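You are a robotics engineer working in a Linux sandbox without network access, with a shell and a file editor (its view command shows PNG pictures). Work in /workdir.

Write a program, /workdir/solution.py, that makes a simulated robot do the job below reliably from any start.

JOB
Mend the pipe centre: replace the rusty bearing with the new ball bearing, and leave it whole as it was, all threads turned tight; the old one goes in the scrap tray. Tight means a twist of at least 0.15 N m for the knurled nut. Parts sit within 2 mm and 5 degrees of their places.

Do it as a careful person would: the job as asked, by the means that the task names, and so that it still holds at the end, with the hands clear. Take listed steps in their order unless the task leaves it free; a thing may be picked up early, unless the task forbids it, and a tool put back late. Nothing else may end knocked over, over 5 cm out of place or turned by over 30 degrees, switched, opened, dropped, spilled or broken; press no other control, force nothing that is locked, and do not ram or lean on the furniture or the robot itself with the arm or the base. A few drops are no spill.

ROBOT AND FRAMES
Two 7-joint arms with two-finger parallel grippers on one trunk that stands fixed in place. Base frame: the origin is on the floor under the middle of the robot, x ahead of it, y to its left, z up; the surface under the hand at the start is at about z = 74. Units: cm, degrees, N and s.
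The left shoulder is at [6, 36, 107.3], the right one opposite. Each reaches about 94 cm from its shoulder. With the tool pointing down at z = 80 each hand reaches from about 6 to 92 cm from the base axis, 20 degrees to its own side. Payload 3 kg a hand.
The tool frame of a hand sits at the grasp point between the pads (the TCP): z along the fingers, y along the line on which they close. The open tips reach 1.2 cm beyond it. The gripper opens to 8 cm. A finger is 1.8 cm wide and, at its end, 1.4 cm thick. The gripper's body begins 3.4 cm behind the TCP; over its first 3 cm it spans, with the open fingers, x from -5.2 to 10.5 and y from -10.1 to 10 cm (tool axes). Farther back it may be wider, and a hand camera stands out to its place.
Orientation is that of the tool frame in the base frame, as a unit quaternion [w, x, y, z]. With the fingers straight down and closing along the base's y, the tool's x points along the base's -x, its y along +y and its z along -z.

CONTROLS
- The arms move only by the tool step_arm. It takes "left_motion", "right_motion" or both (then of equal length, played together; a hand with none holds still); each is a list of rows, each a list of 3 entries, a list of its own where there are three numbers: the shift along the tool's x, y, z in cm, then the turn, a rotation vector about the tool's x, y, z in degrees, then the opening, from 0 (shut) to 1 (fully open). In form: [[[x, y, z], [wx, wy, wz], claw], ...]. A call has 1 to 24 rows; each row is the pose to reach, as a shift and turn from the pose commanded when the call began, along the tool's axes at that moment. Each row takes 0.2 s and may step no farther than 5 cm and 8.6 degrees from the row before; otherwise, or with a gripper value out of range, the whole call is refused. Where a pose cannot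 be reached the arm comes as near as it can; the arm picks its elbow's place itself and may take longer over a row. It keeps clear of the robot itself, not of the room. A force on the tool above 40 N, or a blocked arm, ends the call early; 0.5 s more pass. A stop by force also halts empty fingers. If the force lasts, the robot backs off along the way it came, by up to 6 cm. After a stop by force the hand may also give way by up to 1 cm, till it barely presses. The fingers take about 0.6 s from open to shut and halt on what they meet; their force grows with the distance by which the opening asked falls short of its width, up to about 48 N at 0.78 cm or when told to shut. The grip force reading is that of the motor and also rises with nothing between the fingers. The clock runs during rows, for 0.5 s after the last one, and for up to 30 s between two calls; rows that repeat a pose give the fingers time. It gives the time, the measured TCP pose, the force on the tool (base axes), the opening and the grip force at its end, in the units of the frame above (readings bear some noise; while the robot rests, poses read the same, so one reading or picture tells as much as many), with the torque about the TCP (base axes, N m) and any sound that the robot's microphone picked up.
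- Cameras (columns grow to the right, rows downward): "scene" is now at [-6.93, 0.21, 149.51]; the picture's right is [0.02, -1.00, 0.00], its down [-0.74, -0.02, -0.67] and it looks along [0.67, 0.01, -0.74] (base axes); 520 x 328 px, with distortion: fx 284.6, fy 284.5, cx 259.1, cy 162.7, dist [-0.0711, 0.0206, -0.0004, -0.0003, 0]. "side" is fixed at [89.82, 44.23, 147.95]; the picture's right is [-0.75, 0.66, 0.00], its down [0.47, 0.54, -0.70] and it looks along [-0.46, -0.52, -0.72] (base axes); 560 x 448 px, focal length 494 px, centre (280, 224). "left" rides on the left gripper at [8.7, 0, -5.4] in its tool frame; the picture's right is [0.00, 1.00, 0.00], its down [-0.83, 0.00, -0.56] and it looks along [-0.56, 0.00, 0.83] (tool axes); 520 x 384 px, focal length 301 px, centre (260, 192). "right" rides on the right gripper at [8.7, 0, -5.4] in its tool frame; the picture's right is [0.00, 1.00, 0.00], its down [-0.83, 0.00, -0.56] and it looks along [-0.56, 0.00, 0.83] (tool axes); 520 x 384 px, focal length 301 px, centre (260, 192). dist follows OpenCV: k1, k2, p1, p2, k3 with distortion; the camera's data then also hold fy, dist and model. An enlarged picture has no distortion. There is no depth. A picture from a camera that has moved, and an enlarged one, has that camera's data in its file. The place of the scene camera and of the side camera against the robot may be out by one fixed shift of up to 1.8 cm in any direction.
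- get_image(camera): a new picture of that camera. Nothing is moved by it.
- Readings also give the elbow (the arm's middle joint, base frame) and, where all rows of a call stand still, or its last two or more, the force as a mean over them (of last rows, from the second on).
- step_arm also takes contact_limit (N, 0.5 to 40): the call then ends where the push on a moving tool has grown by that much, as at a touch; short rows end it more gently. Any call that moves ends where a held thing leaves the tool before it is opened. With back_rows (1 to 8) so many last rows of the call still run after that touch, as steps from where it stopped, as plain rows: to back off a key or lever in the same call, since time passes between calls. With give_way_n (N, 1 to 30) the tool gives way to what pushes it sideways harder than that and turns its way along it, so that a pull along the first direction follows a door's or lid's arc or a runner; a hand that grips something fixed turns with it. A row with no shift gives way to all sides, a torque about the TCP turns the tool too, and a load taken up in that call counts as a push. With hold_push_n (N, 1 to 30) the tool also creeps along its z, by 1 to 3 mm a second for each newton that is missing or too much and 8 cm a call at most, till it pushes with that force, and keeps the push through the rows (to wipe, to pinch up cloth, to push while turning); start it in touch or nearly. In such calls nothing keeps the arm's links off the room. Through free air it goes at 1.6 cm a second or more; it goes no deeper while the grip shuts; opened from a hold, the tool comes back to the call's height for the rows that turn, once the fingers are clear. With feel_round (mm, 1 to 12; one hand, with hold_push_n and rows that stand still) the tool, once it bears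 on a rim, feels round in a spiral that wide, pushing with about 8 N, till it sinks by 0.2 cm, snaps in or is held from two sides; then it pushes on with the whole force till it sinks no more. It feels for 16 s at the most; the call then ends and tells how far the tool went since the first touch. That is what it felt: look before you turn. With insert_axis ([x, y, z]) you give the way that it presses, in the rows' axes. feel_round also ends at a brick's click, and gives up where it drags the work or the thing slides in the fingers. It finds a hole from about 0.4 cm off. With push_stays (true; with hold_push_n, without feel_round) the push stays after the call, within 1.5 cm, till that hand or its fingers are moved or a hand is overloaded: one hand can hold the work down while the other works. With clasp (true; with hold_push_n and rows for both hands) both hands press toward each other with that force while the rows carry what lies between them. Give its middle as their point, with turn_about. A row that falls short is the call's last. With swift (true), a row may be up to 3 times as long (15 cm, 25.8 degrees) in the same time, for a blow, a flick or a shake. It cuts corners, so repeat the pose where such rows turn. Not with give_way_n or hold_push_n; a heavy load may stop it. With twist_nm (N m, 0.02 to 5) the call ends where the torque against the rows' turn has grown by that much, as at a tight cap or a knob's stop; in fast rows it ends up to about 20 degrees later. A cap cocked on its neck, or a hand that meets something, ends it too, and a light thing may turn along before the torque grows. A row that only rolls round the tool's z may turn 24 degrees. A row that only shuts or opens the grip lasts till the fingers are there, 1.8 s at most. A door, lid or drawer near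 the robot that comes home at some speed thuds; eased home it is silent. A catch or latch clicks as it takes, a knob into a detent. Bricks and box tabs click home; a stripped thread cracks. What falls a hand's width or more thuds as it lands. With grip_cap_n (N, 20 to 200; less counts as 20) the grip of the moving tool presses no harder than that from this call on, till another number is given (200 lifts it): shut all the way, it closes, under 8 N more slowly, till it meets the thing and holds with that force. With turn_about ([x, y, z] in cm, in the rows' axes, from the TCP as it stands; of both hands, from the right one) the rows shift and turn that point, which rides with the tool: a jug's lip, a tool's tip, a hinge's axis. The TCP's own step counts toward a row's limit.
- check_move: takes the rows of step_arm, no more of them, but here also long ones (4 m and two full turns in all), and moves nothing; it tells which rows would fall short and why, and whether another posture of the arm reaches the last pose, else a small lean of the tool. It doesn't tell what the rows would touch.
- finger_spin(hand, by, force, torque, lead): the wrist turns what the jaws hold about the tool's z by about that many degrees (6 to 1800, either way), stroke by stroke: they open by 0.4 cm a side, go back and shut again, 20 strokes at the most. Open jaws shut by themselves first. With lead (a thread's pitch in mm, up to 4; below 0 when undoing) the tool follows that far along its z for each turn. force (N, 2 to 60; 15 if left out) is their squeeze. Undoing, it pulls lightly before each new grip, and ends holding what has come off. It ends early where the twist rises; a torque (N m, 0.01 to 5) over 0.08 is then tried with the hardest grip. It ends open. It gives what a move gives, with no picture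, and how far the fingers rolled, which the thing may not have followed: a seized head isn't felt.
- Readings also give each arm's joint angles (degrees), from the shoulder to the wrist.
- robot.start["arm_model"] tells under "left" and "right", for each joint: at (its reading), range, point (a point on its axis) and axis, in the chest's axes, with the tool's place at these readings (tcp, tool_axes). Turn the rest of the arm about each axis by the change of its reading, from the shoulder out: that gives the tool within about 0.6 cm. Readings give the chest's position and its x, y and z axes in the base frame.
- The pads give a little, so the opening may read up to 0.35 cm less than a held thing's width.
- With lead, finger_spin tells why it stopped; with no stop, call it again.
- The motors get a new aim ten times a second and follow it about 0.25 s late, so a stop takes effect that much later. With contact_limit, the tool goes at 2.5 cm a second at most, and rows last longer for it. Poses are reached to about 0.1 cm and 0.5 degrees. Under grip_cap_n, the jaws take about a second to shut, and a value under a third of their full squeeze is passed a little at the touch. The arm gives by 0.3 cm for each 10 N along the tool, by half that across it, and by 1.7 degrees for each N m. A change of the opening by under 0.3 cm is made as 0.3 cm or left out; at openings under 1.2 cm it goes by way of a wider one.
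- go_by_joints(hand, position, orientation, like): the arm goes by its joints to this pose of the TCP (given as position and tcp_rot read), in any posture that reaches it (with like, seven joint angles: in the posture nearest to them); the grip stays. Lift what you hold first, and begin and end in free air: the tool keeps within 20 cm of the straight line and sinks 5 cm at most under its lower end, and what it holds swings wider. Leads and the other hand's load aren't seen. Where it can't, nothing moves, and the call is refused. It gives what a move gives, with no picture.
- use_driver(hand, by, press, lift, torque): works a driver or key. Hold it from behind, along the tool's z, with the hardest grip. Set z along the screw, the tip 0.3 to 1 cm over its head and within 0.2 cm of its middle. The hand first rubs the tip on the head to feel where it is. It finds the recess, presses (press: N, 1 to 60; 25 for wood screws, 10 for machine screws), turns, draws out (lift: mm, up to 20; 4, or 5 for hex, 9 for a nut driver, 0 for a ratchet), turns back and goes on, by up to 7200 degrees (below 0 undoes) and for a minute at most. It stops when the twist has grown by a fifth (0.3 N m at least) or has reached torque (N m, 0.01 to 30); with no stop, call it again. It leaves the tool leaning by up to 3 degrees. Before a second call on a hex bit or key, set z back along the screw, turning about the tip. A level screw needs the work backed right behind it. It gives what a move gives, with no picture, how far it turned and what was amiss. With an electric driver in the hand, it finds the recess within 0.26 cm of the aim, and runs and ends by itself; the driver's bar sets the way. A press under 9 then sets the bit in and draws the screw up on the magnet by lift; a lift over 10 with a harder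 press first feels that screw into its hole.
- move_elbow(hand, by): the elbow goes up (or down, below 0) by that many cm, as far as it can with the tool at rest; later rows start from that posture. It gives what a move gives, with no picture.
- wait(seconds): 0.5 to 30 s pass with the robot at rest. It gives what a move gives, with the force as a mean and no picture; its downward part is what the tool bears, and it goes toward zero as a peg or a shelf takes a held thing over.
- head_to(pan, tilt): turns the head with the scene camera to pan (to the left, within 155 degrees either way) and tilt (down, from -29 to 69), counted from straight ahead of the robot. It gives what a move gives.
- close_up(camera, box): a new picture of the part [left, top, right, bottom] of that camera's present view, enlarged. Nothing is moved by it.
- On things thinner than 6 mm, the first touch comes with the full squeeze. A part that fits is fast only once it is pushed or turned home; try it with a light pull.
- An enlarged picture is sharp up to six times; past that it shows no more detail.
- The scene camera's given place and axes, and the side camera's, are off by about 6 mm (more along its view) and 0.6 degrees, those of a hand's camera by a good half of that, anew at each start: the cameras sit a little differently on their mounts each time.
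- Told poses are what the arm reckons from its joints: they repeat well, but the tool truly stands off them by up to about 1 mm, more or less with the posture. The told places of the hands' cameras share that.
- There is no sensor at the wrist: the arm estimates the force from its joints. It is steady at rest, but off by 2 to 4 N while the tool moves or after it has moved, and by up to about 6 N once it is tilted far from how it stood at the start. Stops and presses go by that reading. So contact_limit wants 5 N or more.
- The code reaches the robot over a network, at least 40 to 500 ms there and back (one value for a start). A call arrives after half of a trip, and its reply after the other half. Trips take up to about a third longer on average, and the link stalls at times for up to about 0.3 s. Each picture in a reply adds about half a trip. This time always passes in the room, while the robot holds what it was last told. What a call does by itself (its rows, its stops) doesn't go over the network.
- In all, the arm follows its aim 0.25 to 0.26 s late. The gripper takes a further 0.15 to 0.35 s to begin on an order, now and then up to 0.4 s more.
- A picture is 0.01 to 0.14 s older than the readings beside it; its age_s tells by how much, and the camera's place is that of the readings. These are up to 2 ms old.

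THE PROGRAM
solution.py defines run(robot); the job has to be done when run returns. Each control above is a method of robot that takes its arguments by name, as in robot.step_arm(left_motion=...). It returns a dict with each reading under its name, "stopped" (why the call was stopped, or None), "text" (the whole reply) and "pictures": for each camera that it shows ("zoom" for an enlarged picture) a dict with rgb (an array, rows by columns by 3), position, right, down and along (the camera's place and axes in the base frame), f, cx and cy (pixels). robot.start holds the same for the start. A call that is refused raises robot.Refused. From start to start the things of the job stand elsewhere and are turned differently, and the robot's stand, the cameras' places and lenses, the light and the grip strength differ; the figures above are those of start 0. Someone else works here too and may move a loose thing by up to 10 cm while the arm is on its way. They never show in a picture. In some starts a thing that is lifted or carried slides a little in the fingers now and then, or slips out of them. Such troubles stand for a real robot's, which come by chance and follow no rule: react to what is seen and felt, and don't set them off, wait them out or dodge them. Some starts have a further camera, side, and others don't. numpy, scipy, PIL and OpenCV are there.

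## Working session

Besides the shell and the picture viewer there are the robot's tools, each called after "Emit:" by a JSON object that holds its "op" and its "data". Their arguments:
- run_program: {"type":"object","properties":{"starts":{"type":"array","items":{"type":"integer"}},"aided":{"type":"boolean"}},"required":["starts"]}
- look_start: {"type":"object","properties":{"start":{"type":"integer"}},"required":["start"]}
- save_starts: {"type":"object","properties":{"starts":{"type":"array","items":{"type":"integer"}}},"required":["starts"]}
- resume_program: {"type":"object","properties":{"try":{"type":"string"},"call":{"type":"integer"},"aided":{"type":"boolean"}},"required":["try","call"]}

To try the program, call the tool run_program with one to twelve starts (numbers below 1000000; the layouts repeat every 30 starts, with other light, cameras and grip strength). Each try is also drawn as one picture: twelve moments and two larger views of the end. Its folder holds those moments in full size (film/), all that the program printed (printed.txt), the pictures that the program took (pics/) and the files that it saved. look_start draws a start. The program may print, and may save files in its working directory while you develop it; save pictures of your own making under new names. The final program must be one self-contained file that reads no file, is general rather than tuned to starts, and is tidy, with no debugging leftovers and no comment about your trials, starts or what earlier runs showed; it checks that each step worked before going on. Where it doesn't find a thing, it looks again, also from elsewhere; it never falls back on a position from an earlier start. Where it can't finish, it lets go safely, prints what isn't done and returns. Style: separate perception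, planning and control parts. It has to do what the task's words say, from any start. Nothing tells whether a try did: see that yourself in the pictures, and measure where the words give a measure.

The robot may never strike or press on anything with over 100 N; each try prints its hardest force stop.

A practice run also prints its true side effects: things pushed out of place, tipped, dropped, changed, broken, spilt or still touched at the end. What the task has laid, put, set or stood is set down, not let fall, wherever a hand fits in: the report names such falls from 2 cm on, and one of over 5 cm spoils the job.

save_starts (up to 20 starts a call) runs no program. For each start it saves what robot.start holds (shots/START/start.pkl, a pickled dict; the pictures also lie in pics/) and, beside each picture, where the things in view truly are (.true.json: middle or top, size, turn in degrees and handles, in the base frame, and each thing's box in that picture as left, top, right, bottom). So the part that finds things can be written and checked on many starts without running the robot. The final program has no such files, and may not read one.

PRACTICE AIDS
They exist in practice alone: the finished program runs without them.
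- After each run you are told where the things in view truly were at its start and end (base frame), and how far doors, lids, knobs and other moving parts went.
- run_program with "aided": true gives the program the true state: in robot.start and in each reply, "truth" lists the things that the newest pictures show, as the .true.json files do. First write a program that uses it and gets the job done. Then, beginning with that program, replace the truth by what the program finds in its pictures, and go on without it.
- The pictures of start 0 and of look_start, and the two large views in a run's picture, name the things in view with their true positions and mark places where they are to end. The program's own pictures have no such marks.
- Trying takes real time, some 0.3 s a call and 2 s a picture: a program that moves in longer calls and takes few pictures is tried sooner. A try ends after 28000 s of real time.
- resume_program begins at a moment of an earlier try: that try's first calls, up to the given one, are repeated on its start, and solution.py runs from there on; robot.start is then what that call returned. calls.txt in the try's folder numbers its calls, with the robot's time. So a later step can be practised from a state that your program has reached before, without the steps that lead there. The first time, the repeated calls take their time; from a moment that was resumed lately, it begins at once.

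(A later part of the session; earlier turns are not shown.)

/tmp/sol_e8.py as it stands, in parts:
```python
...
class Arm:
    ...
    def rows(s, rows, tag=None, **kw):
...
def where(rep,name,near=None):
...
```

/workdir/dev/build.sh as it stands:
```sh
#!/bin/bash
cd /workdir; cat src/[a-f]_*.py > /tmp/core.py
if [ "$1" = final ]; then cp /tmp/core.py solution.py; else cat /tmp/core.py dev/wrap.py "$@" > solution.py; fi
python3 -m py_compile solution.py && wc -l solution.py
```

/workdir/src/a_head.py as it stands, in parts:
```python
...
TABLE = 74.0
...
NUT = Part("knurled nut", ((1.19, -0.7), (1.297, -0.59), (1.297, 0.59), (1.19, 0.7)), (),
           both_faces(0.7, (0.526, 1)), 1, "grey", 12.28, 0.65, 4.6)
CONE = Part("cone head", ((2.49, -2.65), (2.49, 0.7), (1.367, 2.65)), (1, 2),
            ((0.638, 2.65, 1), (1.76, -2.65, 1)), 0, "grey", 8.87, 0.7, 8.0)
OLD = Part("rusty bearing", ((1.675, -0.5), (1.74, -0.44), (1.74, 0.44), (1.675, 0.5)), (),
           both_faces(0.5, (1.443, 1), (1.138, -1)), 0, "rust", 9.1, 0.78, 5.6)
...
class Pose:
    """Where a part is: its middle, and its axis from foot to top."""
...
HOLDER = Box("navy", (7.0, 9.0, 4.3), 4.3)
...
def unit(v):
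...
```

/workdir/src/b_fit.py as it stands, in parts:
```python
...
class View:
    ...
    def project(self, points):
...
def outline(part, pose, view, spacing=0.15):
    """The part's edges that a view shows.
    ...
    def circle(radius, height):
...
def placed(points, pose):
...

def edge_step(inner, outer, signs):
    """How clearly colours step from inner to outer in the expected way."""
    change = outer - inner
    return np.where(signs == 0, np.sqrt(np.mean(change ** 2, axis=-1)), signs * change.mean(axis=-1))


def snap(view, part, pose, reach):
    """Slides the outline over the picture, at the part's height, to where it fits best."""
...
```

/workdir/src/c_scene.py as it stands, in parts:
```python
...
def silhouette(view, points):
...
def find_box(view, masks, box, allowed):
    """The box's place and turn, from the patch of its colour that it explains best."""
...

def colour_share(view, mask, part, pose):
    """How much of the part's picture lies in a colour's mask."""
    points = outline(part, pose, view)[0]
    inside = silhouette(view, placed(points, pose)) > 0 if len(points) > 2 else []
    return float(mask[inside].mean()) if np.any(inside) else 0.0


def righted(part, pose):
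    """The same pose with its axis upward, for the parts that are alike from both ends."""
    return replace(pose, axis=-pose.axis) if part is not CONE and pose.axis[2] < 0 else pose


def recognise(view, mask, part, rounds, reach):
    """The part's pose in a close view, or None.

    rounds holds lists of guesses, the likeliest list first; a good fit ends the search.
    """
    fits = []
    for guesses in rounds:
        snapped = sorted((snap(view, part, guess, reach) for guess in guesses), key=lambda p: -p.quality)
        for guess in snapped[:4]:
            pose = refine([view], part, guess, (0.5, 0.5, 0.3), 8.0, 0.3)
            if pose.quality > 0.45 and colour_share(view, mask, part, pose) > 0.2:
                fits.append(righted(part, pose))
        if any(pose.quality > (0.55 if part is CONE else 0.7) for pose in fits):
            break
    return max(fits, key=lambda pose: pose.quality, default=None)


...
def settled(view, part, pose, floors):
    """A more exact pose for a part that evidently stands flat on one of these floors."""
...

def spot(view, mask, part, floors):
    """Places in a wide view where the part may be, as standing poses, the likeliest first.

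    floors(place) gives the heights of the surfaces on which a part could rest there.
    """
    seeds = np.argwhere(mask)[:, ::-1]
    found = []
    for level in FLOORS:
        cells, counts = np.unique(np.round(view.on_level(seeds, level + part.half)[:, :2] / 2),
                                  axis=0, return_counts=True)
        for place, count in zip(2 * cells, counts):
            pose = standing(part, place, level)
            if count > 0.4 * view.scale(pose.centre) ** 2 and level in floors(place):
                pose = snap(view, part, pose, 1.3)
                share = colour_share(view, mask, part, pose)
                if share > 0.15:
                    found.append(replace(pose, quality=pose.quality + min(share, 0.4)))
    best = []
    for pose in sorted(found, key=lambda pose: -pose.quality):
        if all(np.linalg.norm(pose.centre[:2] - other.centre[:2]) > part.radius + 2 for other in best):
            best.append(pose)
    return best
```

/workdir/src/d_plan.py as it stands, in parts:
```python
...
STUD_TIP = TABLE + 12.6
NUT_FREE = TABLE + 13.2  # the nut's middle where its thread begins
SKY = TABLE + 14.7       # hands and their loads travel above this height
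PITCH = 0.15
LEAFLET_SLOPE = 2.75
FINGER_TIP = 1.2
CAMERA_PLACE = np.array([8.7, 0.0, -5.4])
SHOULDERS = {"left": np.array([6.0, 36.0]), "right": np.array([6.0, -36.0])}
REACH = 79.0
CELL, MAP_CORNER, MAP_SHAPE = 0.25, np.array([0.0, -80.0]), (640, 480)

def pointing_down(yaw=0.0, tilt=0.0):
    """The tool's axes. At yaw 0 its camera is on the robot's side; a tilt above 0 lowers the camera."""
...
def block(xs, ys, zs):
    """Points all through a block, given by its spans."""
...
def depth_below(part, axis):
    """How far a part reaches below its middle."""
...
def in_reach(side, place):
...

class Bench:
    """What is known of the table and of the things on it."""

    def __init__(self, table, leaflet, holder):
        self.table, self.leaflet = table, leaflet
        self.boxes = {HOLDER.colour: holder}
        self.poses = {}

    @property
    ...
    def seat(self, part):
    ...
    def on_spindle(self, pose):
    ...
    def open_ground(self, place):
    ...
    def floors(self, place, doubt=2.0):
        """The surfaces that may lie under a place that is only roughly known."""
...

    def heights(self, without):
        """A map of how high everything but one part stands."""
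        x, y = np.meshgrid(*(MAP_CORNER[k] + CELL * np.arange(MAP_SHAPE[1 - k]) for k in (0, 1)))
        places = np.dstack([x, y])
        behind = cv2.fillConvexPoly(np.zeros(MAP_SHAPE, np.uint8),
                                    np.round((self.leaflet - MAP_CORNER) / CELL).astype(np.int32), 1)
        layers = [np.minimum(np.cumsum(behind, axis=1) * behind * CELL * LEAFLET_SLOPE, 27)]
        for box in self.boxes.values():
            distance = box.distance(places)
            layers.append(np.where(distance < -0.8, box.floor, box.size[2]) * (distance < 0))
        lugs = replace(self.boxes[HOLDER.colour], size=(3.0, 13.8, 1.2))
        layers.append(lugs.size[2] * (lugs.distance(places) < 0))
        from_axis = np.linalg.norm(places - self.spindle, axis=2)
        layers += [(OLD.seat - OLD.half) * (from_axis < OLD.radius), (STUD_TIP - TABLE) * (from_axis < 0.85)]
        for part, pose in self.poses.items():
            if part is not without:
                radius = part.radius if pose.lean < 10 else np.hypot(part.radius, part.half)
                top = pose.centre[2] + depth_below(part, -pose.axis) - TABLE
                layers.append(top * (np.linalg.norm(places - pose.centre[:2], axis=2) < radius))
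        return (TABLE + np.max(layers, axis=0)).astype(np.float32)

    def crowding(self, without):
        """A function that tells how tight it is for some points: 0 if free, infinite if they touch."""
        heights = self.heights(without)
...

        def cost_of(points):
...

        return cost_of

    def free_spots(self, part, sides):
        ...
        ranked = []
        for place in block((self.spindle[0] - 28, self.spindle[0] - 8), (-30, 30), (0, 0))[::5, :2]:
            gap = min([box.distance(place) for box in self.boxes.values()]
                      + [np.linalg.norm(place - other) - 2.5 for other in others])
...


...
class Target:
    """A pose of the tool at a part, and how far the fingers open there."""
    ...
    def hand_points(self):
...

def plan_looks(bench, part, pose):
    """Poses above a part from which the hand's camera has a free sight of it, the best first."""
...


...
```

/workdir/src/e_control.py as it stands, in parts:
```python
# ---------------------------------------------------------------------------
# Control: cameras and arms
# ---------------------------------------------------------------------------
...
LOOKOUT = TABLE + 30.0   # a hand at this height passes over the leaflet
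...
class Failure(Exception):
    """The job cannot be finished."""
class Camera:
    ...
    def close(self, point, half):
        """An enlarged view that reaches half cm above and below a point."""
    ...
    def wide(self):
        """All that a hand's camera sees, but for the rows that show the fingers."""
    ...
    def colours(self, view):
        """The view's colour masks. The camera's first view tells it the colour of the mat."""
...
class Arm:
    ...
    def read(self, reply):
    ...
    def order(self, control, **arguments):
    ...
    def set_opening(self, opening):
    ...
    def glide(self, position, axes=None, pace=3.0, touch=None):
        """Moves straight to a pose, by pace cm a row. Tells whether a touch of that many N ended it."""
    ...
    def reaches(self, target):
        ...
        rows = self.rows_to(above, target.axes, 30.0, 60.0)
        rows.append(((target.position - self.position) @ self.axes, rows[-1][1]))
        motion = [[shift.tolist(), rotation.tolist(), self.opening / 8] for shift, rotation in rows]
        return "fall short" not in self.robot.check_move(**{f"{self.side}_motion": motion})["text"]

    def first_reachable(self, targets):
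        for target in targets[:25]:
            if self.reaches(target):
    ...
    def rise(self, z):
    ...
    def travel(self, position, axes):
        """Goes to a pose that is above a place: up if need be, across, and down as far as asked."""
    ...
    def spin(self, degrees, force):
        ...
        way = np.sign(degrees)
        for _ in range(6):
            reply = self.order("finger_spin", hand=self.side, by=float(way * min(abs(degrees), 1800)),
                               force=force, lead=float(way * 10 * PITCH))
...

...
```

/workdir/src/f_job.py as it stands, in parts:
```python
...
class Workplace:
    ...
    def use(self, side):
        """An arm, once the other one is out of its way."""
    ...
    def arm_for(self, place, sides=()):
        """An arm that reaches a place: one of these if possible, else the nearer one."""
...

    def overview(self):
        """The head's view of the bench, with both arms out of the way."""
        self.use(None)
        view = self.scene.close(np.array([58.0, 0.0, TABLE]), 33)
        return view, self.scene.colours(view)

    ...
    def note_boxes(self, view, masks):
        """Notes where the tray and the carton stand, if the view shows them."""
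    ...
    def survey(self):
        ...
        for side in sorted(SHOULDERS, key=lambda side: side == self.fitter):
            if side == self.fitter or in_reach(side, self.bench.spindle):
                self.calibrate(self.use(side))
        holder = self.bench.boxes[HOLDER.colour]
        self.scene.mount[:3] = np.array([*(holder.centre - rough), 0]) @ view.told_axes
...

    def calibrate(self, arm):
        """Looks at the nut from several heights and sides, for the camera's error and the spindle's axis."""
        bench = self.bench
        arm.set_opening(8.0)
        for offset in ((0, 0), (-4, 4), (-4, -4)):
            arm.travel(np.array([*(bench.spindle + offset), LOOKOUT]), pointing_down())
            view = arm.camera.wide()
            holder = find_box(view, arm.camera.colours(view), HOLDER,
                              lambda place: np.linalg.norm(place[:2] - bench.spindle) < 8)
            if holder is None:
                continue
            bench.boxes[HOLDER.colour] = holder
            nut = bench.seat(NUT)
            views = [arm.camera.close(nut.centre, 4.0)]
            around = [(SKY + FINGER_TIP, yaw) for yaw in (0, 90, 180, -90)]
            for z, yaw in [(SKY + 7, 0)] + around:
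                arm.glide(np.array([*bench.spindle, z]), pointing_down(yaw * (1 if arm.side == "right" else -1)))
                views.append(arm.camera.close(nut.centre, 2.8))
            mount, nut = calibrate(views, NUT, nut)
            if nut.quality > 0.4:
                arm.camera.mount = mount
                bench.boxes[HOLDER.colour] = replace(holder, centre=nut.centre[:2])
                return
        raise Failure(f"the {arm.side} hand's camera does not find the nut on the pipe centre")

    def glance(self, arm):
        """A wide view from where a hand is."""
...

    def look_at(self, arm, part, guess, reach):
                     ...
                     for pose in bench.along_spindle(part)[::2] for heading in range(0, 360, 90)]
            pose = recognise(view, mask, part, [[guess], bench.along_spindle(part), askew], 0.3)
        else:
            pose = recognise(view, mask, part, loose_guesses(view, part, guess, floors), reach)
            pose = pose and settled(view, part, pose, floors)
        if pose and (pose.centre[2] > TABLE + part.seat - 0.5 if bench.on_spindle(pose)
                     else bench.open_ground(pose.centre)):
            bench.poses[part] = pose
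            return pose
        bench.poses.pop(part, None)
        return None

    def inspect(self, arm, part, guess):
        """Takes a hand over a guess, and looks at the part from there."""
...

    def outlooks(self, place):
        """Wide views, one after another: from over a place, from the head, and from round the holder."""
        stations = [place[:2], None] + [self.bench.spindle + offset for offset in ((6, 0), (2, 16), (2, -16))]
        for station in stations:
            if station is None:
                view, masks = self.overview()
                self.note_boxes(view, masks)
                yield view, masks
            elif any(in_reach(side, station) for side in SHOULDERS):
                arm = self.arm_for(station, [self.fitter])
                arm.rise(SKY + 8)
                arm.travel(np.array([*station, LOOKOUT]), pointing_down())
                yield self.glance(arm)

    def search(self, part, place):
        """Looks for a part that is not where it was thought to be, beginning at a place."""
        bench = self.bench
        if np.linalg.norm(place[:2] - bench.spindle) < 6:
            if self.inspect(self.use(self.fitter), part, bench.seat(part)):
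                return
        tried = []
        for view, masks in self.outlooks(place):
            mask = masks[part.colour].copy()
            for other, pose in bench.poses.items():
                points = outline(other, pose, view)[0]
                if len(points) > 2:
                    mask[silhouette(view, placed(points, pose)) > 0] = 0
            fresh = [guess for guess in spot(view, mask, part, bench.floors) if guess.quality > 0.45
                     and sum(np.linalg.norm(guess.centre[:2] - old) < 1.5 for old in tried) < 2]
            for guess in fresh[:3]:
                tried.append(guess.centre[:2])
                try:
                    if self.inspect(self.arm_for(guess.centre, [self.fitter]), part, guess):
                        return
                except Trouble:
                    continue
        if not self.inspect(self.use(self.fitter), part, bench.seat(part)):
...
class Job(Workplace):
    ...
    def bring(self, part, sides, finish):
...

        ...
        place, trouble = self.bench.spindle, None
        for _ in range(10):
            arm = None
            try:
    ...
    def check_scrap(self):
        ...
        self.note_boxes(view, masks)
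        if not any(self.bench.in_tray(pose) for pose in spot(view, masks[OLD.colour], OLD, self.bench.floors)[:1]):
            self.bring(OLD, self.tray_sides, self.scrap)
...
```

```bash
cd /workdir; python3 - <<'EOF'
def sub(p,a,b):
    s=open(p).read(); assert s.count(a)==1,(p,a,s.count(a)); open(p,'w').write(s.replace(a,b))
c='src/c_scene.py'
sub(c,'''def colour_share(view, mask, part, pose):
    """How much of the part's picture lies in a colour's mask."""
    points = outline(part, pose, view)[0]
    inside = silhouette(view, placed(points, pose)) > 0 if len(points) > 2 else []
    return float(mask[inside].mean()) if np.any(inside) else 0.0
''','''def colour_share(view, mask, part, pose):
    """How much of the part's picture lies in a colour's mask."""
    inside = silhouette(view, body(part, pose)) > 0
    return float(mask[inside].mean()) if inside.any() else 0.0


def looks_smooth(view, part, pose):
    """Whether the part's picture is free of edges other than its own."""
    scale = view.scale(pose.centre)
    inside = silhouette(view, body(part, pose))
    for x, y in view.project(placed(outline(part, pose, view, spacing=0.05)[0], pose)):
        cv2.circle(inside, (int(x), int(y)), int(max(3, 0.15 * scale)), 0, -1)
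    slopes = np.hypot(*np.gradient(np.log(view.rgb.mean(axis=2) + 15))) * scale
    return inside.any() and np.mean(slopes[inside > 0] > 1) < 0.22
''')
sub(c,'''def recognise(view, mask, part, rounds, reach):
    """The part's pose in a close view, or None.

    rounds holds lists of guesses, the likeliest list first; a good fit ends the search.
    """''','''def recognise(view, mask, part, rounds, reach, possible):
    """The part's pose in a close view, or None.

    rounds holds lists of guesses, the likeliest list first; a good fit ends the search.
    possible(part, pose) tells whether the part could rest like that.
    """''')
sub(c,'''            if pose.quality > 0.45 and colour_share(view, mask, part, pose) > 0.2:
''','''            if (pose.quality > 0.45 and possible(part, pose) and colour_share(view, mask, part, pose) > 0.2
                    and (part is not CONE or looks_smooth(view, part, pose))):
''')
sub(c,'''def spot(view, mask, part, floors):
    """Places in a wide view where the part may be, as standing poses, the likeliest first.

    floors(place) gives the heights of the surfaces on which a part could rest there.
    """
''','''def spot(view, mask, part, bench):
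    """Places in a wide view where the part may be, as standing poses, the likeliest first."""
    mask = mask.copy()
    for points in bench.known_bodies(part):
        mask[silhouette(view, points) > 0] = 0
''')
sub(c,'''and level in floors(place):
                pose = snap(view, part, pose, 1.3)
                share = colour_share(view, mask, part, pose)
                if share > 0.15:
''','''and level in bench.floors(place):
                pose = snap(view, part, pose, 1.3)
                share = colour_share(view, mask, part, pose)
                if share > 0.15:
''')
b='src/b_fit.py'
sub(b,'''def edge_step(''','''def body(part, pose, shrink=0.0):
    """Points all round a part, drawn in toward its middle by shrink."""
    angles = np.linspace(0, 2 * np.pi, 24, endpoint=False)
    return placed(np.array([[(r - shrink) * np.cos(a), (r - shrink) * np.sin(a), z - np.clip(z, -shrink, shrink)]
                            for r, z in part.profile for a in angles]), pose)


def edge_step(''')
d='src/d_plan.py'
s=open(d).read()
i=s.index('    def heights(self, without):'); j=s.index('    def crowding(self')
s=s[:i]+'''    def fixture_height(self, places):
        """How high the holder, its lugs and the bare spindle stand above the table at these places."""
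        holder = self.boxes[HOLDER.colour]
        lugs = replace(holder, size=(3.0, 13.8, 1.2))
        from_axis = np.linalg.norm(places[..., :2] - self.spindle, axis=-1)
        return np.max([box.size[2] * (box.distance(places) < 0) for box in (holder, lugs)]
                      + [(OLD.seat - OLD.half) * (from_axis < OLD.radius),
                         (STUD_TIP - TABLE) * (from_axis < STUD_RADIUS)], axis=0)

    def possible(self, part, pose):
        """Whether a part could rest in this pose."""
        if self.on_spindle(pose):
            return TABLE + part.seat - 0.5 < pose.centre[2] < STUD_TIP + part.half + 0.6
        core = body(part, pose, shrink=0.7)
        foot = pose.centre[2] - depth_below(part, pose.axis)
        return (np.all(core[:, 2] > TABLE - 0.3 + self.fixture_height(core))
                and foot < max(self.floors(pose.centre, part.radius + 2), default=0) + 0.8)

    def known_bodies(self, without):
        """Points round each of the things that might be taken for a part."""
        axis = Pose(np.array([*self.spindle, TABLE + HOLDER.floor]))
        spindle = [body(OLD, axis), body(OLD, self.seat(OLD)), [[*self.spindle, STUD_TIP + 0.5]]]
        leaflet = np.column_stack([self.leaflet, np.full(len(self.leaflet), TABLE)])
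        return ([np.vstack(spindle), np.vstack([leaflet, leaflet - [0.7, 0, 0]])]
                + [body(part, pose, -0.2) for part, pose in self.poses.items() if part is not without])

    def heights(self, without):
        """A map of how high everything but one part stands."""
        x, y = np.meshgrid(*(MAP_CORNER[k] + CELL * np.arange(MAP_SHAPE[1 - k]) for k in (0, 1)))
        places = np.dstack([x, y])
        behind = cv2.fillConvexPoly(np.zeros(MAP_SHAPE, np.uint8),
                                    np.round((self.leaflet - MAP_CORNER) / CELL).astype(np.int32), 1)
        layers = [self.fixture_height(places),
                  np.minimum(np.cumsum(behind, axis=1) * behind * CELL * LEAFLET_SLOPE, LEAFLET_HEIGHT)]
        for box in self.boxes.values():
            distance = box.distance(places)
            layers.append(np.where(distance < -0.8, box.floor, box.size[2]) * (distance < 0))
        for part, pose in self.poses.items():
            if part is not without:
                radius = part.radius if pose.lean < 10 else np.hypot(part.radius, part.half)
                top = pose.centre[2] + depth_below(part, -pose.axis) - TABLE
                layers.append(top * (np.linalg.norm(places - pose.centre[:2], axis=2) < radius))
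        return (TABLE + np.max(layers, axis=0)).astype(np.float32)

'''+s[j:]
open(d,'w').write(s)
sub(d,'''NUT_FREE =''','''STUD_RADIUS = 0.85
NUT_FREE =''')
sub(d,'''LEAFLET_SLOPE = 2.75
''','''LEAFLET_SLOPE, LEAFLET_HEIGHT = 2.75, 27.0
''')
sub(d,'''REACH = 79.0
''','''REACH = 78.5             # from a shoulder, with the tool pointing down near the table
''')
sub(d,'''class Bench:''','''def toward(side, place, z):
    """The point at height z that is nearest to a place and within an arm's easy reach."""
    offset = place[:2] - SHOULDERS[side]
    length = np.clip(np.linalg.norm(offset), 33.0, REACH - 0.15 * max(z - 90, 0))
    return np.array([*(SHOULDERS[side] + length * unit(offset)), z])


class Bench:''')
sub(d,'''        for place in block((self.spindle[0] - 28, self.spindle[0] - 8), (-30, 30), (0, 0))[::5, :2]:
''','''        for place in np.mgrid[-28:-7:2.0, -36:37:2.0].reshape(2, -1).T + self.spindle:
''')
e='src/e_control.py'
sub(e,'''        rows.append(((target.position - self.position) @ self.axes, rows[-1][1]))
        motion = [[shift.tolist(), rotation.tolist(), self.opening / 8] for shift, rotation in rows]
''','''        rows.append(((target.position - self.position) @ self.axes, rows[-1][1]))
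        motion, last = [], np.zeros(3)
        for shift, rotation in rows:
            last = min(rotation, rotation - 360 * unit(rotation), key=lambda way: np.linalg.norm(way - last))
            motion.append([shift.tolist(), last.tolist(), self.opening / 8])
''')
sub(e,'''        for _ in range(6):
            reply = self.order("finger_spin"''','''        for _ in range(10):
            reply = self.order("finger_spin"''')
f='src/f_job.py'
sub(f,'''    def overview(self):
        """The head's view of the bench, with both arms out of the way."""
        self.use(None)
        view = self.scene.close(np.array([58.0, 0.0, TABLE]), 33)
''','''    def overview(self, place=(58.0, 0.0), half=33.0):
        """The head's view of the bench round a place, with both arms out of the way."""
        self.use(None)
        view = self.scene.close(np.array([*place[:2], TABLE]), half)
''')
sub(f,'''            if side == self.fitter or in_reach(side, self.bench.spindle):
                self.calibrate(self.use(side))
''','''            self.calibrate(self.use(side))
''')
s=open(f).read()
i=s.index('    def calibrate(self, arm):'); j=s.index('    def glance(self')
s=s[:i]+'''    def calibrate(self, arm):
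        """Looks at the nut from several heights and sides, for the camera's error and the spindle's axis."""
        bench = self.bench
        arm.set_opening(8.0)
        for offset in ((0, 0), (-4, 4), (-4, -4)):
            arm.travel(toward(arm.side, bench.spindle + offset, LOOKOUT), pointing_down())
            view = arm.camera.wide()
            holder = find_box(view, arm.camera.colours(view), HOLDER,
                              lambda place: np.linalg.norm(place[:2] - bench.spindle) < 8)
            if holder is None:
                continue
            bench.boxes[HOLDER.colour] = holder
            nut = bench.seat(NUT)
            views = [arm.camera.close(nut.centre, 4.0)]
            for target in plan_calibration(bench, arm.side):
                arm.glide(target.position, target.axes)
                views.append(arm.camera.close(nut.centre, 2.8))
            mount, nut = calibrate(views, NUT, nut)
            if nut.quality > 0.4:
                arm.camera.mount = mount
                bench.boxes[HOLDER.colour] = replace(holder, centre=nut.centre[:2])
                return
        raise Failure(f"the {arm.side} hand's camera does not find the nut on the pipe centre")

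'''+s[j:]
i=s.index('    def outlooks(self'); j=s.index('# ---------------------------------------------------------------------------\n# Control: the job')
s=s[:i]+'''    def outlooks(self, place):
        """Wide views, one after another: of a place, of the whole bench, and of all round the holder."""
        spindle = self.bench.spindle
        for camera, station, half in (("hand", place[:2] - (8, 0), 0), ("head", place, 17), ("head", spindle, 36),
                                      ("hand", spindle + (4, 0), 0), ("hand", spindle + (-2, 18), 0),
                                      ("hand", spindle + (-2, -18), 0), ("hand", spindle + (-26, 0), 0)):
            if camera == "head":
                view, masks = self.overview(station, half)
                self.note_boxes(view, masks)
                yield view, masks
            else:
                arm = self.arm_for(station, [self.fitter])
                arm.rise(SKY + 8)
                arm.travel(toward(arm.side, station, LOOKOUT), pointing_down())
                yield self.glance(arm)

    def search(self, part, place):
        """Looks for a part that is not where it was thought to be, beginning at a place."""
        bench = self.bench
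        if np.linalg.norm(place[:2] - bench.spindle) < 6:
            if self.inspect(self.use(self.fitter), part, bench.seat(part)):
                return
        tried = []
        for view, masks in self.outlooks(place):
            fresh = [guess for guess in spot(view, masks[part.colour], part, bench) if guess.quality > 0.45
                     and sum(np.linalg.norm(guess.centre[:2] - old) < 1.5 for old in tried) < 2]
            for guess in fresh[:3]:
                tried.append(guess.centre[:2])
                with suppress(Trouble):
                    if self.inspect(self.arm_for(guess.centre, [self.fitter]), part, guess):
                        return
        if not self.inspect(self.use(self.fitter), part, bench.seat(part)):
            raise Failure(f"the {part.name} is nowhere to be seen")


'''+s[j:]
open(f,'w').write(s)
sub(f,'''askew], 0.3)''','''askew], 0.3, bench.possible)''')
sub(f,'''floors), reach)
            pose = pose and settled(view, part, pose, floors)
        if pose and (pose.centre[2] > TABLE + part.seat - 0.5 if bench.on_spindle(pose)
                     else bench.open_ground(pose.centre)):
            bench.poses[part] = pose
            return pose
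        bench.poses.pop(part, None)
        return None
''','''floors), reach, bench.possible)
            pose = pose and settled(view, part, pose, floors)
        bench.poses.pop(part, None)
        if pose:
            bench.poses[part] = pose
        return pose
''')
sub(f,'''spot(view, masks[OLD.colour], OLD, self.bench.floors)[:1]''','''spot(view, masks[OLD.colour], OLD, self.bench)[:1]''')
sub(d,'''def plan_looks(''','''def plan_calibration(bench, side):
    """Poses from which a hand's camera sees the nut on the spindle from all round."""
    crowding = bench.crowding(NUT)
    inward = 1 if side == "right" else -1
    low = SKY + FINGER_TIP
    targets = [Target(toward(side, bench.spindle, z), inward * yaw, 0, 8.0)
               for z, yaw in ((SKY + 7, 0), (low, -75), (low, 180), (low, 90), (low, 0))]
    return [target for target in targets if np.isfinite(crowding(target.hand_points()))]


def plan_looks(''')
EOF
dev/build.sh; grep -n "def spot" -A24 src/c_scene.py; cat dev/t8.py
```

```text
1484 solution.py
152:def spot(view, mask, part, bench):
153-    """Places in a wide view where the part may be, as standing poses, the likeliest first."""
154-    mask = mask.copy()
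155-    for points in bench.known_bodies(part):
156-        mask[silhouette(view, points) > 0] = 0
157-    seeds = np.argwhere(mask)[:, ::-1]
158-    found = []
159-    for level in FLOORS:
160-        cells, counts = np.unique(np.round(view.on_level(seeds, level + part.half)[:, :2] / 2),
161-                                  axis=0, return_counts=True)
162-        for place, count in zip(2 * cells, counts):
163-            pose = standing(part, place, level)
164-            if count > 0.4 * view.scale(pose.centre) ** 2 and level in bench.floors(place):
165-                pose = snap(view, part, pose, 1.3)
166-                share = colour_share(view, mask, part, pose)
167-                if share > 0.15:
168-                    found.append(replace(pose, quality=pose.quality + min(share, 0.4)))
169-    best = []
170-    for pose in sorted(found, key=lambda pose: -pose.quality):
171-        if all(np.linalg.norm(pose.centre[:2] - other.centre[:2]) > part.radius + 2 for other in best):
172-            best.append(pose)
173-    return best
174-
175-
__name__='x'; exec(open('/workdir/dev/t7.py').read())
P={'knur':('knurled nut',NUT),'cone':('cone head',CONE),'ball':('ball bearing',NEW),'rust':('rusty bearing',OLD)}
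res={}
for d in DIRS[1:]:
    b,mats,sm=bench_of(d)
    for f in sorted(glob.glob(d+'/*.pkl')):
        n=os.path.basename(f)[3:-4].split('_')
        if n[0] not in('far','near','on','put'): continue
        r=load(f); name,part=P[n[1]]; t=tr(r,name); c=np.array(t['centre']); c[2]=t['foot_top_z'][0]+part.half
        v=View(r['zoom'],M[d,r['side']]); m=colour_masks(v,mats[r['side']])
        if not v.shows(v.project(c),50): continue
        t0=time.time()
        p=recognise(v,m[part.colour],part,[Pose(c+[.4,-.3,0])],1.0,1); key=(n[0],n[1],c[2]>80)
        if p is None: print('miss',f[-30:]); continue
        dt=time.time()-t0
        wrong=recognise(v,m[part.colour],part,lying(part,c,c[2]-part.half)[::2],1.5,1) if n[0]=='far' else None
        oth=max([q.quality for o in(NUT,CONE,NEW,OLD) if o is not part and n[0]=='far' for q in [recognise(v,m[o.colour],o,[standing(o,c,c[2]-part.half)]+lying(o,c,c[2]-part.half)[::3],2,1)] if q],default=0)
        res.setdefault(key,[]).append([np.linalg.norm((p.centre-c)[:2]),abs(p.centre[2]-c[2]),p.lean,p.quality,colour_share(v,m[part.colour],part,p),wrong.quality if wrong else 0,oth,dt])
for k,a in sorted(res.items()): a=np.array(a); print(k,len(a),'mean',a.mean(0),'max',a.max(0)[[0,1,2,5,6]],'min',a.min(0)[3:5])
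```

Emit:
{"op": "run_program", "data": {"starts": [6,13,3,5,7,8,10,11,12,14,31,34], "aided": true}}

```text
start 6: the program ran to its end; ended at 679 s after 228 calls; force stops 0; side effects: none; picture: runs/018_start6/film.png
truly, at the start (base frame, cm): ball bearing middle [58.6, -14.1, 76.5], turned -102.0 degrees; cone head middle [62.0, 5.0, 82.8], turned -90.0 degrees; knurled nut middle [62.0, 5.0, 86.3], turned -90.0 degrees; scrap top [60.0, 30.0, 74.4], turned -87.0 degrees; scrap tray middle [60.0, 30.0, 75.4], turned -87.0 degrees; bearing carton middle [58.6, -14.1, 75.0], turned -108.0 degrees
truly, at the end (base frame, cm): ball bearing middle [62.0, 5.0, 83.1], turned -105.0 degrees; cone head middle [62.1, 5.0, 82.8], turned -97.0 degrees; knurled nut middle [62.0, 5.0, 86.3], turned 74.0 degrees; rusty bearing middle [60.0, 30.0, 74.9], turned -96.0 degrees; scrap top [60.0, 30.0, 74.4], turned -87.0 degrees; scrap tray middle [60.0, 30.0, 75.4], turned -87.0 degrees; bearing carton middle [58.6, -14.1, 75.0], turned -108.0 degrees
Trying again: the new bearing slipped out of the fingers.
The pipe centre is mended and its nut is tight; the rusty bearing lies in the scrap tray.
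calls 228 pics 52 real 333 ['wist 0.56']

start 13: the program ran to its end; ended at 680 s after 194 calls; force stops 0; side effects: none; picture: runs/018_start13/film.png
truly, at the start (base frame, cm): ball bearing middle [74.4, -29.0, 76.5], turned -98.0 degrees; cone head middle [72.0, -5.0, 82.8], turned -90.0 degrees; knurled nut middle [72.0, -5.0, 86.3], turned -90.0 degrees; scrap top [70.0, 20.0, 74.4], turned -87.0 degrees; bearing carton middle [74.4, -29.0, 75.0], turned -104.0 degrees; scrap tray middle [70.0, 20.0, 75.4], turned -87.0 degrees
truly, at the end (base frame, cm): ball bearing middle [72.0, -5.0, 83.1], turned -105.0 degrees; cone head middle [72.0, -5.0, 82.8], turned -90.0 degrees; knurled nut middle [72.0, -5.0, 86.3], turned -93.0 degrees; rusty bearing middle [70.1, 19.9, 74.9], turned -91.0 degrees; scrap top [70.0, 20.0, 74.4], turned -87.0 degrees
The pipe centre is mended and its nut is tight; the rusty bearing lies in the scrap tray.
calls 194 pics 48 real 306 ['wist 0.35']

start 3: the program ran to its end; ended at 2236 s after 693 calls; force stops 2, the hardest at 40 N; side effects: pc bearing old was dropped, not set down; picture: runs/018_start3/film.png
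truly, at the start (base frame, cm): ball bearing middle [58.8, -15.4, 76.5], turned -69.0 degrees; cone head middle [57.0, 5.0, 82.8], turned -90.0 degrees; knurled nut middle [57.0, 5.0, 86.3], turned -90.0 degrees; scrap top [55.0, 30.0, 74.4], turned -87.0 degrees; scrap tray middle [55.0, 30.0, 75.4], turned -87.0 degrees; bearing carton middle [58.8, -15.4, 75.0], turned -75.0 degrees; leaflet middle [86.4, 12.9, 87.3], turned -76.0 degrees
truly, at the end (base frame, cm): ball bearing middle [57.0, 5.0, 83.1], turned -73.0 degrees; cone head middle [57.0, 5.0, 82.8], turned -87.0 degrees; knurled nut middle [57.0, 5.0, 86.3], turned -48.0 degrees; rusty bearing middle [55.0, 29.8, 74.9], turned -15.0 degrees; scrap top [55.1, 29.8, 74.4], turned -87.0 degrees; scrap tray middle [55.1, 29.8, 75.4], turned -87.0 degrees; bearing carton middle [58.8, -15.4, 75.0], turned -75.0 degrees
Trying again: the knurled nut slipped out of the fingers.
Trying again: the cone head slipped out of the fingers.
Trying again: the rusty bearing slipped out of the fingers.
Trying again: the cone head is not where it was.
Trying again: the knurled nut slipped out of the fingers.
Trying again: the nut does not run down its thread.
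Trying again: the nut does not run down its thread.
Trying again: the nut does not run down its thread.
Trying again: the nut does not come tight.
Trying again: the nut does not run down its thread.
The pipe centre is mended and its nut is tight; the rusty bearing lies in the scrap tray.
calls 693 pics 109 real 1014 ['wist 0.01', 'wist -0.02', 'wist -0.01', 'wist -0.06', 'wist 0.0', 'wist -0.02', 'wist 0.01', 'wist 0.0', 'wist 0.01', 'wist -0.01', 'wist -0.06', 'wist -0.03', 'wist 0.03', 'twist 0.47']

start 5: the program crashed; ended at 2684 s after 746 calls; force stops 0; side effects: none; picture: runs/018_start5/film.png
truly, at the start (base frame, cm): ball bearing middle [55.9, -24.7, 76.5], turned -123.0 degrees; cone head middle [57.0, -10.0, 82.8], turned -90.0 degrees; knurled nut middle [57.0, -10.0, 86.3], turned -90.0 degrees; scrap top [55.0, 15.0, 74.4], turned -87.0 degrees; leaflet middle [84.3, -6.3, 87.3], turned -97.0 degrees; scrap tray middle [55.0, 15.0, 75.4], turned -87.0 degrees; bearing carton middle [55.9, -24.7, 75.0], turned -129.0 degrees
truly, at the end (base frame, cm): ball bearing middle [57.0, -10.0, 83.1], turned -123.0 degrees; cone head middle [57.0, -10.0, 82.8], turned -93.0 degrees; knurled nut middle [57.0, -10.0, 86.2], turned 144.0 degrees; rusty bearing middle [55.1, 14.9, 74.9], turned -92.0 degrees; scrap top [55.0, 15.0, 74.4], turned -87.0 degrees; bearing carton middle [55.9, -24.7, 75.0], turned -129.0 degrees; leaflet middle [84.3, -6.3, 87.3], turned -97.0 degrees; scrap tray middle [55.0, 15.0, 75.4], turned -87.0 degrees
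Trying again: the knurled nut slipped out of the fingers.
Trying again: the knurled nut slipped out of the fingers.
Trying again: the cone head slipped out of the fingers.
Trying again: the nut does not run down its thread.
Trying again: the knurled nut slipped out of the fingers.
Trying again: the nut does not run down its thread.
Trying again: the nut does not run down its thread.
Trying again: the nut does not run down its thread.
Trying again: the nut does not run down its thread.
Trying again: the nut does not run down its thread.
calls 747 pics 111 real 1201 ['wist 0.01', 'wist 0.01', 'wist -0.01', 'wist 0.01', 'wist -0.01', 'wist -0.01', 'wist -0.01', 'wist 0.0', 'wist 0.0', 'wist 0.01', 'wist 0.0', 'wist -0.01', 'twist -0.02', 'twist 0.01', 'twist 0.0', 'twist 0.01']
Traceback (most recent call last):
  File "solution.py", line 1482, in run
    try: _run(_Robot(robot))
         ~~~~^^^^^^^^^^^^^^^
  File "solution.py", line 1425, in run
    step()
    ~~~~^^
  File "solution.py", line 1415, in <lambda>
    ("screw the nut on tight", lambda: self.bring(NUT, fitter, self.mount)),
                                       ~~~~~~~~~~^^^^^^^^^^^^^^^^^^^^^^^^^
  File "solution.py", line 1376, in bring
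    return finish(arm)
  File "solution.py", line 1321, in mount
    self.screw_down(arm)
    ~~~~~~~~~~~~~~~^^^^^
  File "solution.py", line 1334, in screw_down
    arm.spin(360 * max(height - seat, 0) / PITCH + 180, 20)
    ~~~~~~~~^^^^^^^^^^^^^^^^^^^^^^^^^^^^^^^^^^^^^^^^^^^^^^^
  File "solution.py", line 978, in spin
    reply = self.order("finger_spin", hand=self.side, by=float(way * min(abs(degrees), 1800)),
  File "solution.py", line 857, in order
    return self.read(getattr(self.robot, control)(**arguments))
                     ~~~~~~~~~~~~~~~~~~~~~~~~~~~~^^^^^^^^^^^^^
  File "solution.py", line 1445, in f
    if _N[0]>1300 or _time.time()-_T0>1200: raise RuntimeError('practice budget')
                                            ^^^^^^^^^^^^^^^^^^^^^^^^^^^^^^^^^^^^^
RuntimeError: practice budget

start 7: the program ran to its end; ended at 728 s after 245 calls; force stops 0; side effects: none; picture: runs/018_start7/film.png
truly, at the start (base frame, cm): ball bearing middle [60.6, -20.9, 76.5], turned -102.0 degrees; cone head middle [62.0, 0.0, 82.8], turned -90.0 degrees; knurled nut middle [62.0, 0.0, 86.3], turned -90.0 degrees; scrap top [60.0, 25.0, 74.4], turned -87.0 degrees; bearing carton middle [60.6, -20.9, 75.0], turned -108.0 degrees; scrap tray middle [60.0, 25.0, 75.4], turned -87.0 degrees; lid middle [97.0, -50.0, 89.3], turned -90.0 degrees; leaflet middle [91.0, 1.7, 87.3], turned -81.0 degrees
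truly, at the end (base frame, cm): ball bearing middle [62.0, 0.0, 83.1], turned -102.0 degrees; cone head middle [62.0, 0.0, 82.8], turned -89.0 degrees; knurled nut middle [62.0, 0.0, 86.3], turned -106.0 degrees; rusty bearing middle [60.1, 25.1, 74.9], turned -96.0 degrees; scrap top [60.0, 25.0, 74.4], turned -87.0 degrees; scrap tray middle [60.0, 25.0, 75.4], turned -87.0 degrees; bearing carton middle [60.6, -20.9, 75.0], turned -108.0 degrees
Trying again: the fingers missed the knurled nut.
Trying again: the knurled nut is not where it was.
The pipe centre is mended and its nut is tight; the rusty bearing lies in the scrap tray.
calls 245 pics 58 real 364 ['wist 0.55']

start 8: the program ran to its end; ended at 686 s after 220 calls; force stops 0; side effects: none; picture: runs/018_start8/film.png
truly, at the start (base frame, cm): ball bearing middle [58.7, -14.2, 76.5], turned -107.0 degrees; cone head middle [57.0, 5.0, 82.8], turned -90.0 degrees; knurled nut middle [57.0, 5.0, 86.3], turned -90.0 degrees; scrap top [55.0, 30.0, 74.4], turned -87.0 degrees; leaflet middle [83.4, -8.0, 87.3], turned -99.0 degrees; bearing carton middle [58.7, -14.2, 75.0], turned -113.0 degrees; scrap tray middle [55.0, 30.0, 75.4], turned -87.0 degrees
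truly, at the end (base frame, cm): ball bearing middle [57.0, 5.0, 83.1], turned -108.0 degrees; cone head middle [57.0, 5.0, 82.8], turned -90.0 degrees; knurled nut middle [57.0, 5.0, 86.3], turned 73.0 degrees; rusty bearing middle [55.0, 30.0, 74.9], turned -90.0 degrees; scrap top [55.0, 30.0, 74.4], turned -87.0 degrees; scrap tray middle [55.0, 30.0, 75.4], turned -87.0 degrees; bearing carton middle [58.7, -14.3, 75.0], turned -114.0 degrees
Trying again: the fingers missed the knurled nut.
Trying again: the knurled nut is not where it was.
The pipe centre is mended and its nut is tight; the rusty bearing lies in the scrap tray.
calls 220 pics 53 real 341 ['wist 0.5']

start 10: the program ran to its end; ended at 703 s after 215 calls; force stops 0; side effects: none; picture: runs/018_start10/film.png
truly, at the start (base frame, cm): ball bearing middle [45.2, -22.4, 76.5], turned -122.0 degrees; cone head middle [57.0, 0.0, 82.8], turned -90.0 degrees; knurled nut middle [57.0, 0.0, 86.3], turned -90.0 degrees; scrap top [55.0, 25.0, 74.4], turned -87.0 degrees; leaflet middle [76.9, -9.7, 87.3], turned -78.0 degrees; scrap tray middle [55.0, 25.0, 75.4], turned -87.0 degrees; bearing carton middle [45.2, -22.4, 75.0], turned -128.0 degrees; lid middle [92.0, -50.0, 89.3], turned -90.0 degrees
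truly, at the end (base frame, cm): ball bearing middle [57.0, 0.0, 83.1], turned -121.0 degrees; cone head middle [57.0, 0.0, 82.8], turned -90.0 degrees; knurled nut middle [57.0, 0.0, 86.3], turned 89.0 degrees; rusty bearing middle [55.1, 25.0, 74.9], turned -90.0 degrees; scrap top [55.0, 25.0, 74.4], turned -87.0 degrees; bearing carton middle [45.2, -22.4, 75.0], turned -128.0 degrees; scrap tray middle [55.0, 25.0, 75.4], turned -87.0 degrees
The pipe centre is mended and its nut is tight; the rusty bearing lies in the scrap tray.
calls 215 pics 49 real 319 ['wist 0.17', 'wist 0.53']

start 11: the program ran to its end; ended at 715 s after 238 calls; force stops 0; side effects: none; picture: runs/018_start11/film.png
truly, at the start (base frame, cm): ball bearing middle [59.5, -28.0, 76.5], turned -126.0 degrees; cone head middle [62.0, -5.0, 82.8], turned -90.0 degrees; knurled nut middle [62.0, -5.0, 86.3], turned -90.0 degrees; scrap top [60.0, 20.0, 74.4], turned -87.0 degrees; scrap tray middle [60.0, 20.0, 75.4], turned -87.0 degrees; bearing carton middle [59.5, -28.0, 75.0], turned -132.0 degrees
truly, at the end (base frame, cm): ball bearing middle [62.0, -5.0, 83.1], turned -128.0 degrees; cone head middle [62.0, -5.0, 82.8], turned -97.0 degrees; knurled nut middle [62.0, -5.0, 86.3], turned 89.0 degrees; rusty bearing middle [60.1, 20.1, 74.9], turned -9.0 degrees; scrap top [60.0, 20.2, 74.4], turned -87.0 degrees; bearing carton middle [59.5, -28.0, 75.0], turned -132.0 degrees; scrap tray middle [60.0, 20.2, 75.4], turned -87.0 degrees
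Trying again: the rusty bearing slipped out of the fingers.
Trying again: the cone head is not where it was.
The pipe centre is mended and its nut is tight; the rusty bearing lies in the scrap tray.
calls 238 pics 56 real 336 ['wist 0.6']

start 12: the program ran to its end; ended at 99 s after 65 calls; force stops 0; side effects: none; picture: runs/018_start12/film.png
truly, at the start (base frame, cm): ball bearing middle [71.1, -20.8, 76.5], turned -114.0 degrees; cone head middle [62.0, -10.0, 82.8], turned -90.0 degrees; knurled nut middle [62.0, -10.0, 86.3], turned -90.0 degrees; scrap top [60.0, 15.0, 74.4], turned -87.0 degrees; scrap tray middle [60.0, 15.0, 75.4], turned -87.0 degrees; bearing carton middle [71.1, -20.8, 75.0], turned -120.0 degrees
truly, at the end (base frame, cm): ball bearing middle [71.1, -20.8, 76.5], turned -114.0 degrees; cone head middle [62.0, -10.0, 82.8], turned -90.0 degrees; knurled nut middle [62.0, -10.0, 86.3], turned -90.0 degrees; scrap top [60.0, 15.0, 74.4], turned -87.0 degrees; bearing carton middle [71.1, -20.8, 75.0], turned -120.0 degrees; leaflet middle [89.2, -2.5, 87.3], turned -86.0 degrees; scrap tray middle [60.0, 15.0, 75.4], turned -87.0 degrees
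Stopped: the right hand's camera does not find the nut on the pipe centre. Not done: find the pipe centre; take the nut off; take the cone head off; put the rusty bearing in the scrap tray; fit the new bearing; put the cone head back; screw the nut on tight; check the scrap tray; take the hands clear.
calls 65 pics 29 real 48 []

start 14: the program ran to its end; ended at 850 s after 306 calls; force stops 0; side effects: none; picture: runs/018_start14/film.png
truly, at the start (base frame, cm): ball bearing middle [44.2, -20.4, 76.5], turned -88.0 degrees; cone head middle [57.0, -10.0, 82.8], turned -90.0 degrees; knurled nut middle [57.0, -10.0, 86.3], turned -90.0 degrees; scrap top [55.0, 15.0, 74.4], turned -87.0 degrees; scrap tray middle [55.0, 15.0, 75.4], turned -87.0 degrees; bearing carton middle [44.2, -20.4, 75.0], turned -94.0 degrees; leaflet middle [87.1, -5.4, 87.3], turned -93.0 degrees
truly, at the end (base frame, cm): ball bearing middle [57.0, -10.0, 83.1], turned -82.0 degrees; cone head middle [57.0, -10.0, 82.8], turned 15.0 degrees; knurled nut middle [57.0, -10.0, 86.3], turned 74.0 degrees; rusty bearing middle [55.1, 15.1, 74.9], turned -90.0 degrees; scrap top [55.0, 15.0, 74.4], turned -87.0 degrees; bearing carton middle [44.2, -20.4, 75.0], turned -94.0 degrees; scrap tray middle [55.0, 15.0, 75.4], turned -87.0 degrees
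Trying again: the cone head slipped out of the fingers.
Trying again: the cone head is not where it was.
Trying again: the cone head slipped out of the fingers.
The pipe centre is mended and its nut is tight; the rusty bearing lies in the scrap tray.
calls 306 pics 72 real 434 ['wist 0.41']

start 31: the program ran to its end; ended at 756 s after 212 calls; force stops 0; side effects: none; picture: runs/018_start31/film.png
truly, at the start (base frame, cm): ball bearing middle [55.2, -10.2, 76.5], turned -79.0 degrees; cone head middle [62.0, 0.0, 82.8], turned -90.0 degrees; knurled nut middle [62.0, 0.0, 86.3], turned -90.0 degrees; scrap top [60.0, 25.0, 74.4], turned -87.0 degrees; bearing carton middle [55.2, -10.2, 75.0], turned -85.0 degrees; leaflet middle [79.6, -7.7, 87.3], turned -81.0 degrees; scrap tray middle [60.0, 25.0, 75.4], turned -87.0 degrees
truly, at the end (base frame, cm): ball bearing middle [62.0, 0.0, 83.1], turned -92.0 degrees; cone head middle [61.9, 0.0, 82.8], turned -91.0 degrees; knurled nut middle [62.0, 0.0, 86.3], turned -106.0 degrees; rusty bearing middle [60.0, 25.1, 74.9], turned -91.0 degrees; scrap top [60.0, 25.1, 74.4], turned -87.0 degrees; scrap tray middle [60.0, 25.1, 75.4], turned -87.0 degrees
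Trying again: the cone head slipped out of the fingers.
The pipe centre is mended and its nut is tight; the rusty bearing lies in the scrap tray.
calls 212 pics 50 real 357 ['wist 0.3']

start 34: the program ran to its end; ended at 735 s after 206 calls; force stops 0; side effects: none; picture: runs/018_start34/film.png
truly, at the start (base frame, cm): ball bearing middle [57.8, -17.8, 76.5], turned -73.0 degrees; cone head middle [57.0, -5.0, 82.8], turned -90.0 degrees; knurled nut middle [57.0, -5.0, 86.3], turned -90.0 degrees; scrap top [55.0, 20.0, 74.4], turned -87.0 degrees; scrap tray middle [55.0, 20.0, 75.4], turned -87.0 degrees; bearing carton middle [57.8, -17.8, 75.0], turned -79.0 degrees; leaflet middle [78.4, -15.6, 87.3], turned -78.0 degrees
truly, at the end (base frame, cm): ball bearing middle [57.0, -5.0, 83.1], turned -44.0 degrees; cone head middle [57.0, -5.0, 82.8], turned -95.0 degrees; knurled nut middle [57.0, -5.0, 86.3], turned 163.0 degrees; rusty bearing middle [55.1, 19.8, 74.9], turned -90.0 degrees; scrap top [55.0, 20.0, 74.4], turned -87.0 degrees; scrap tray middle [55.0, 20.0, 75.4], turned -87.0 degrees; bearing carton middle [57.8, -17.8, 75.0], turned -79.0 degrees
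Trying again: the cone head is not where it was.
The pipe centre is mended and its nut is tight; the rusty bearing lies in the scrap tray.
calls 206 pics 52 real 367 ['wist 0.48']
```

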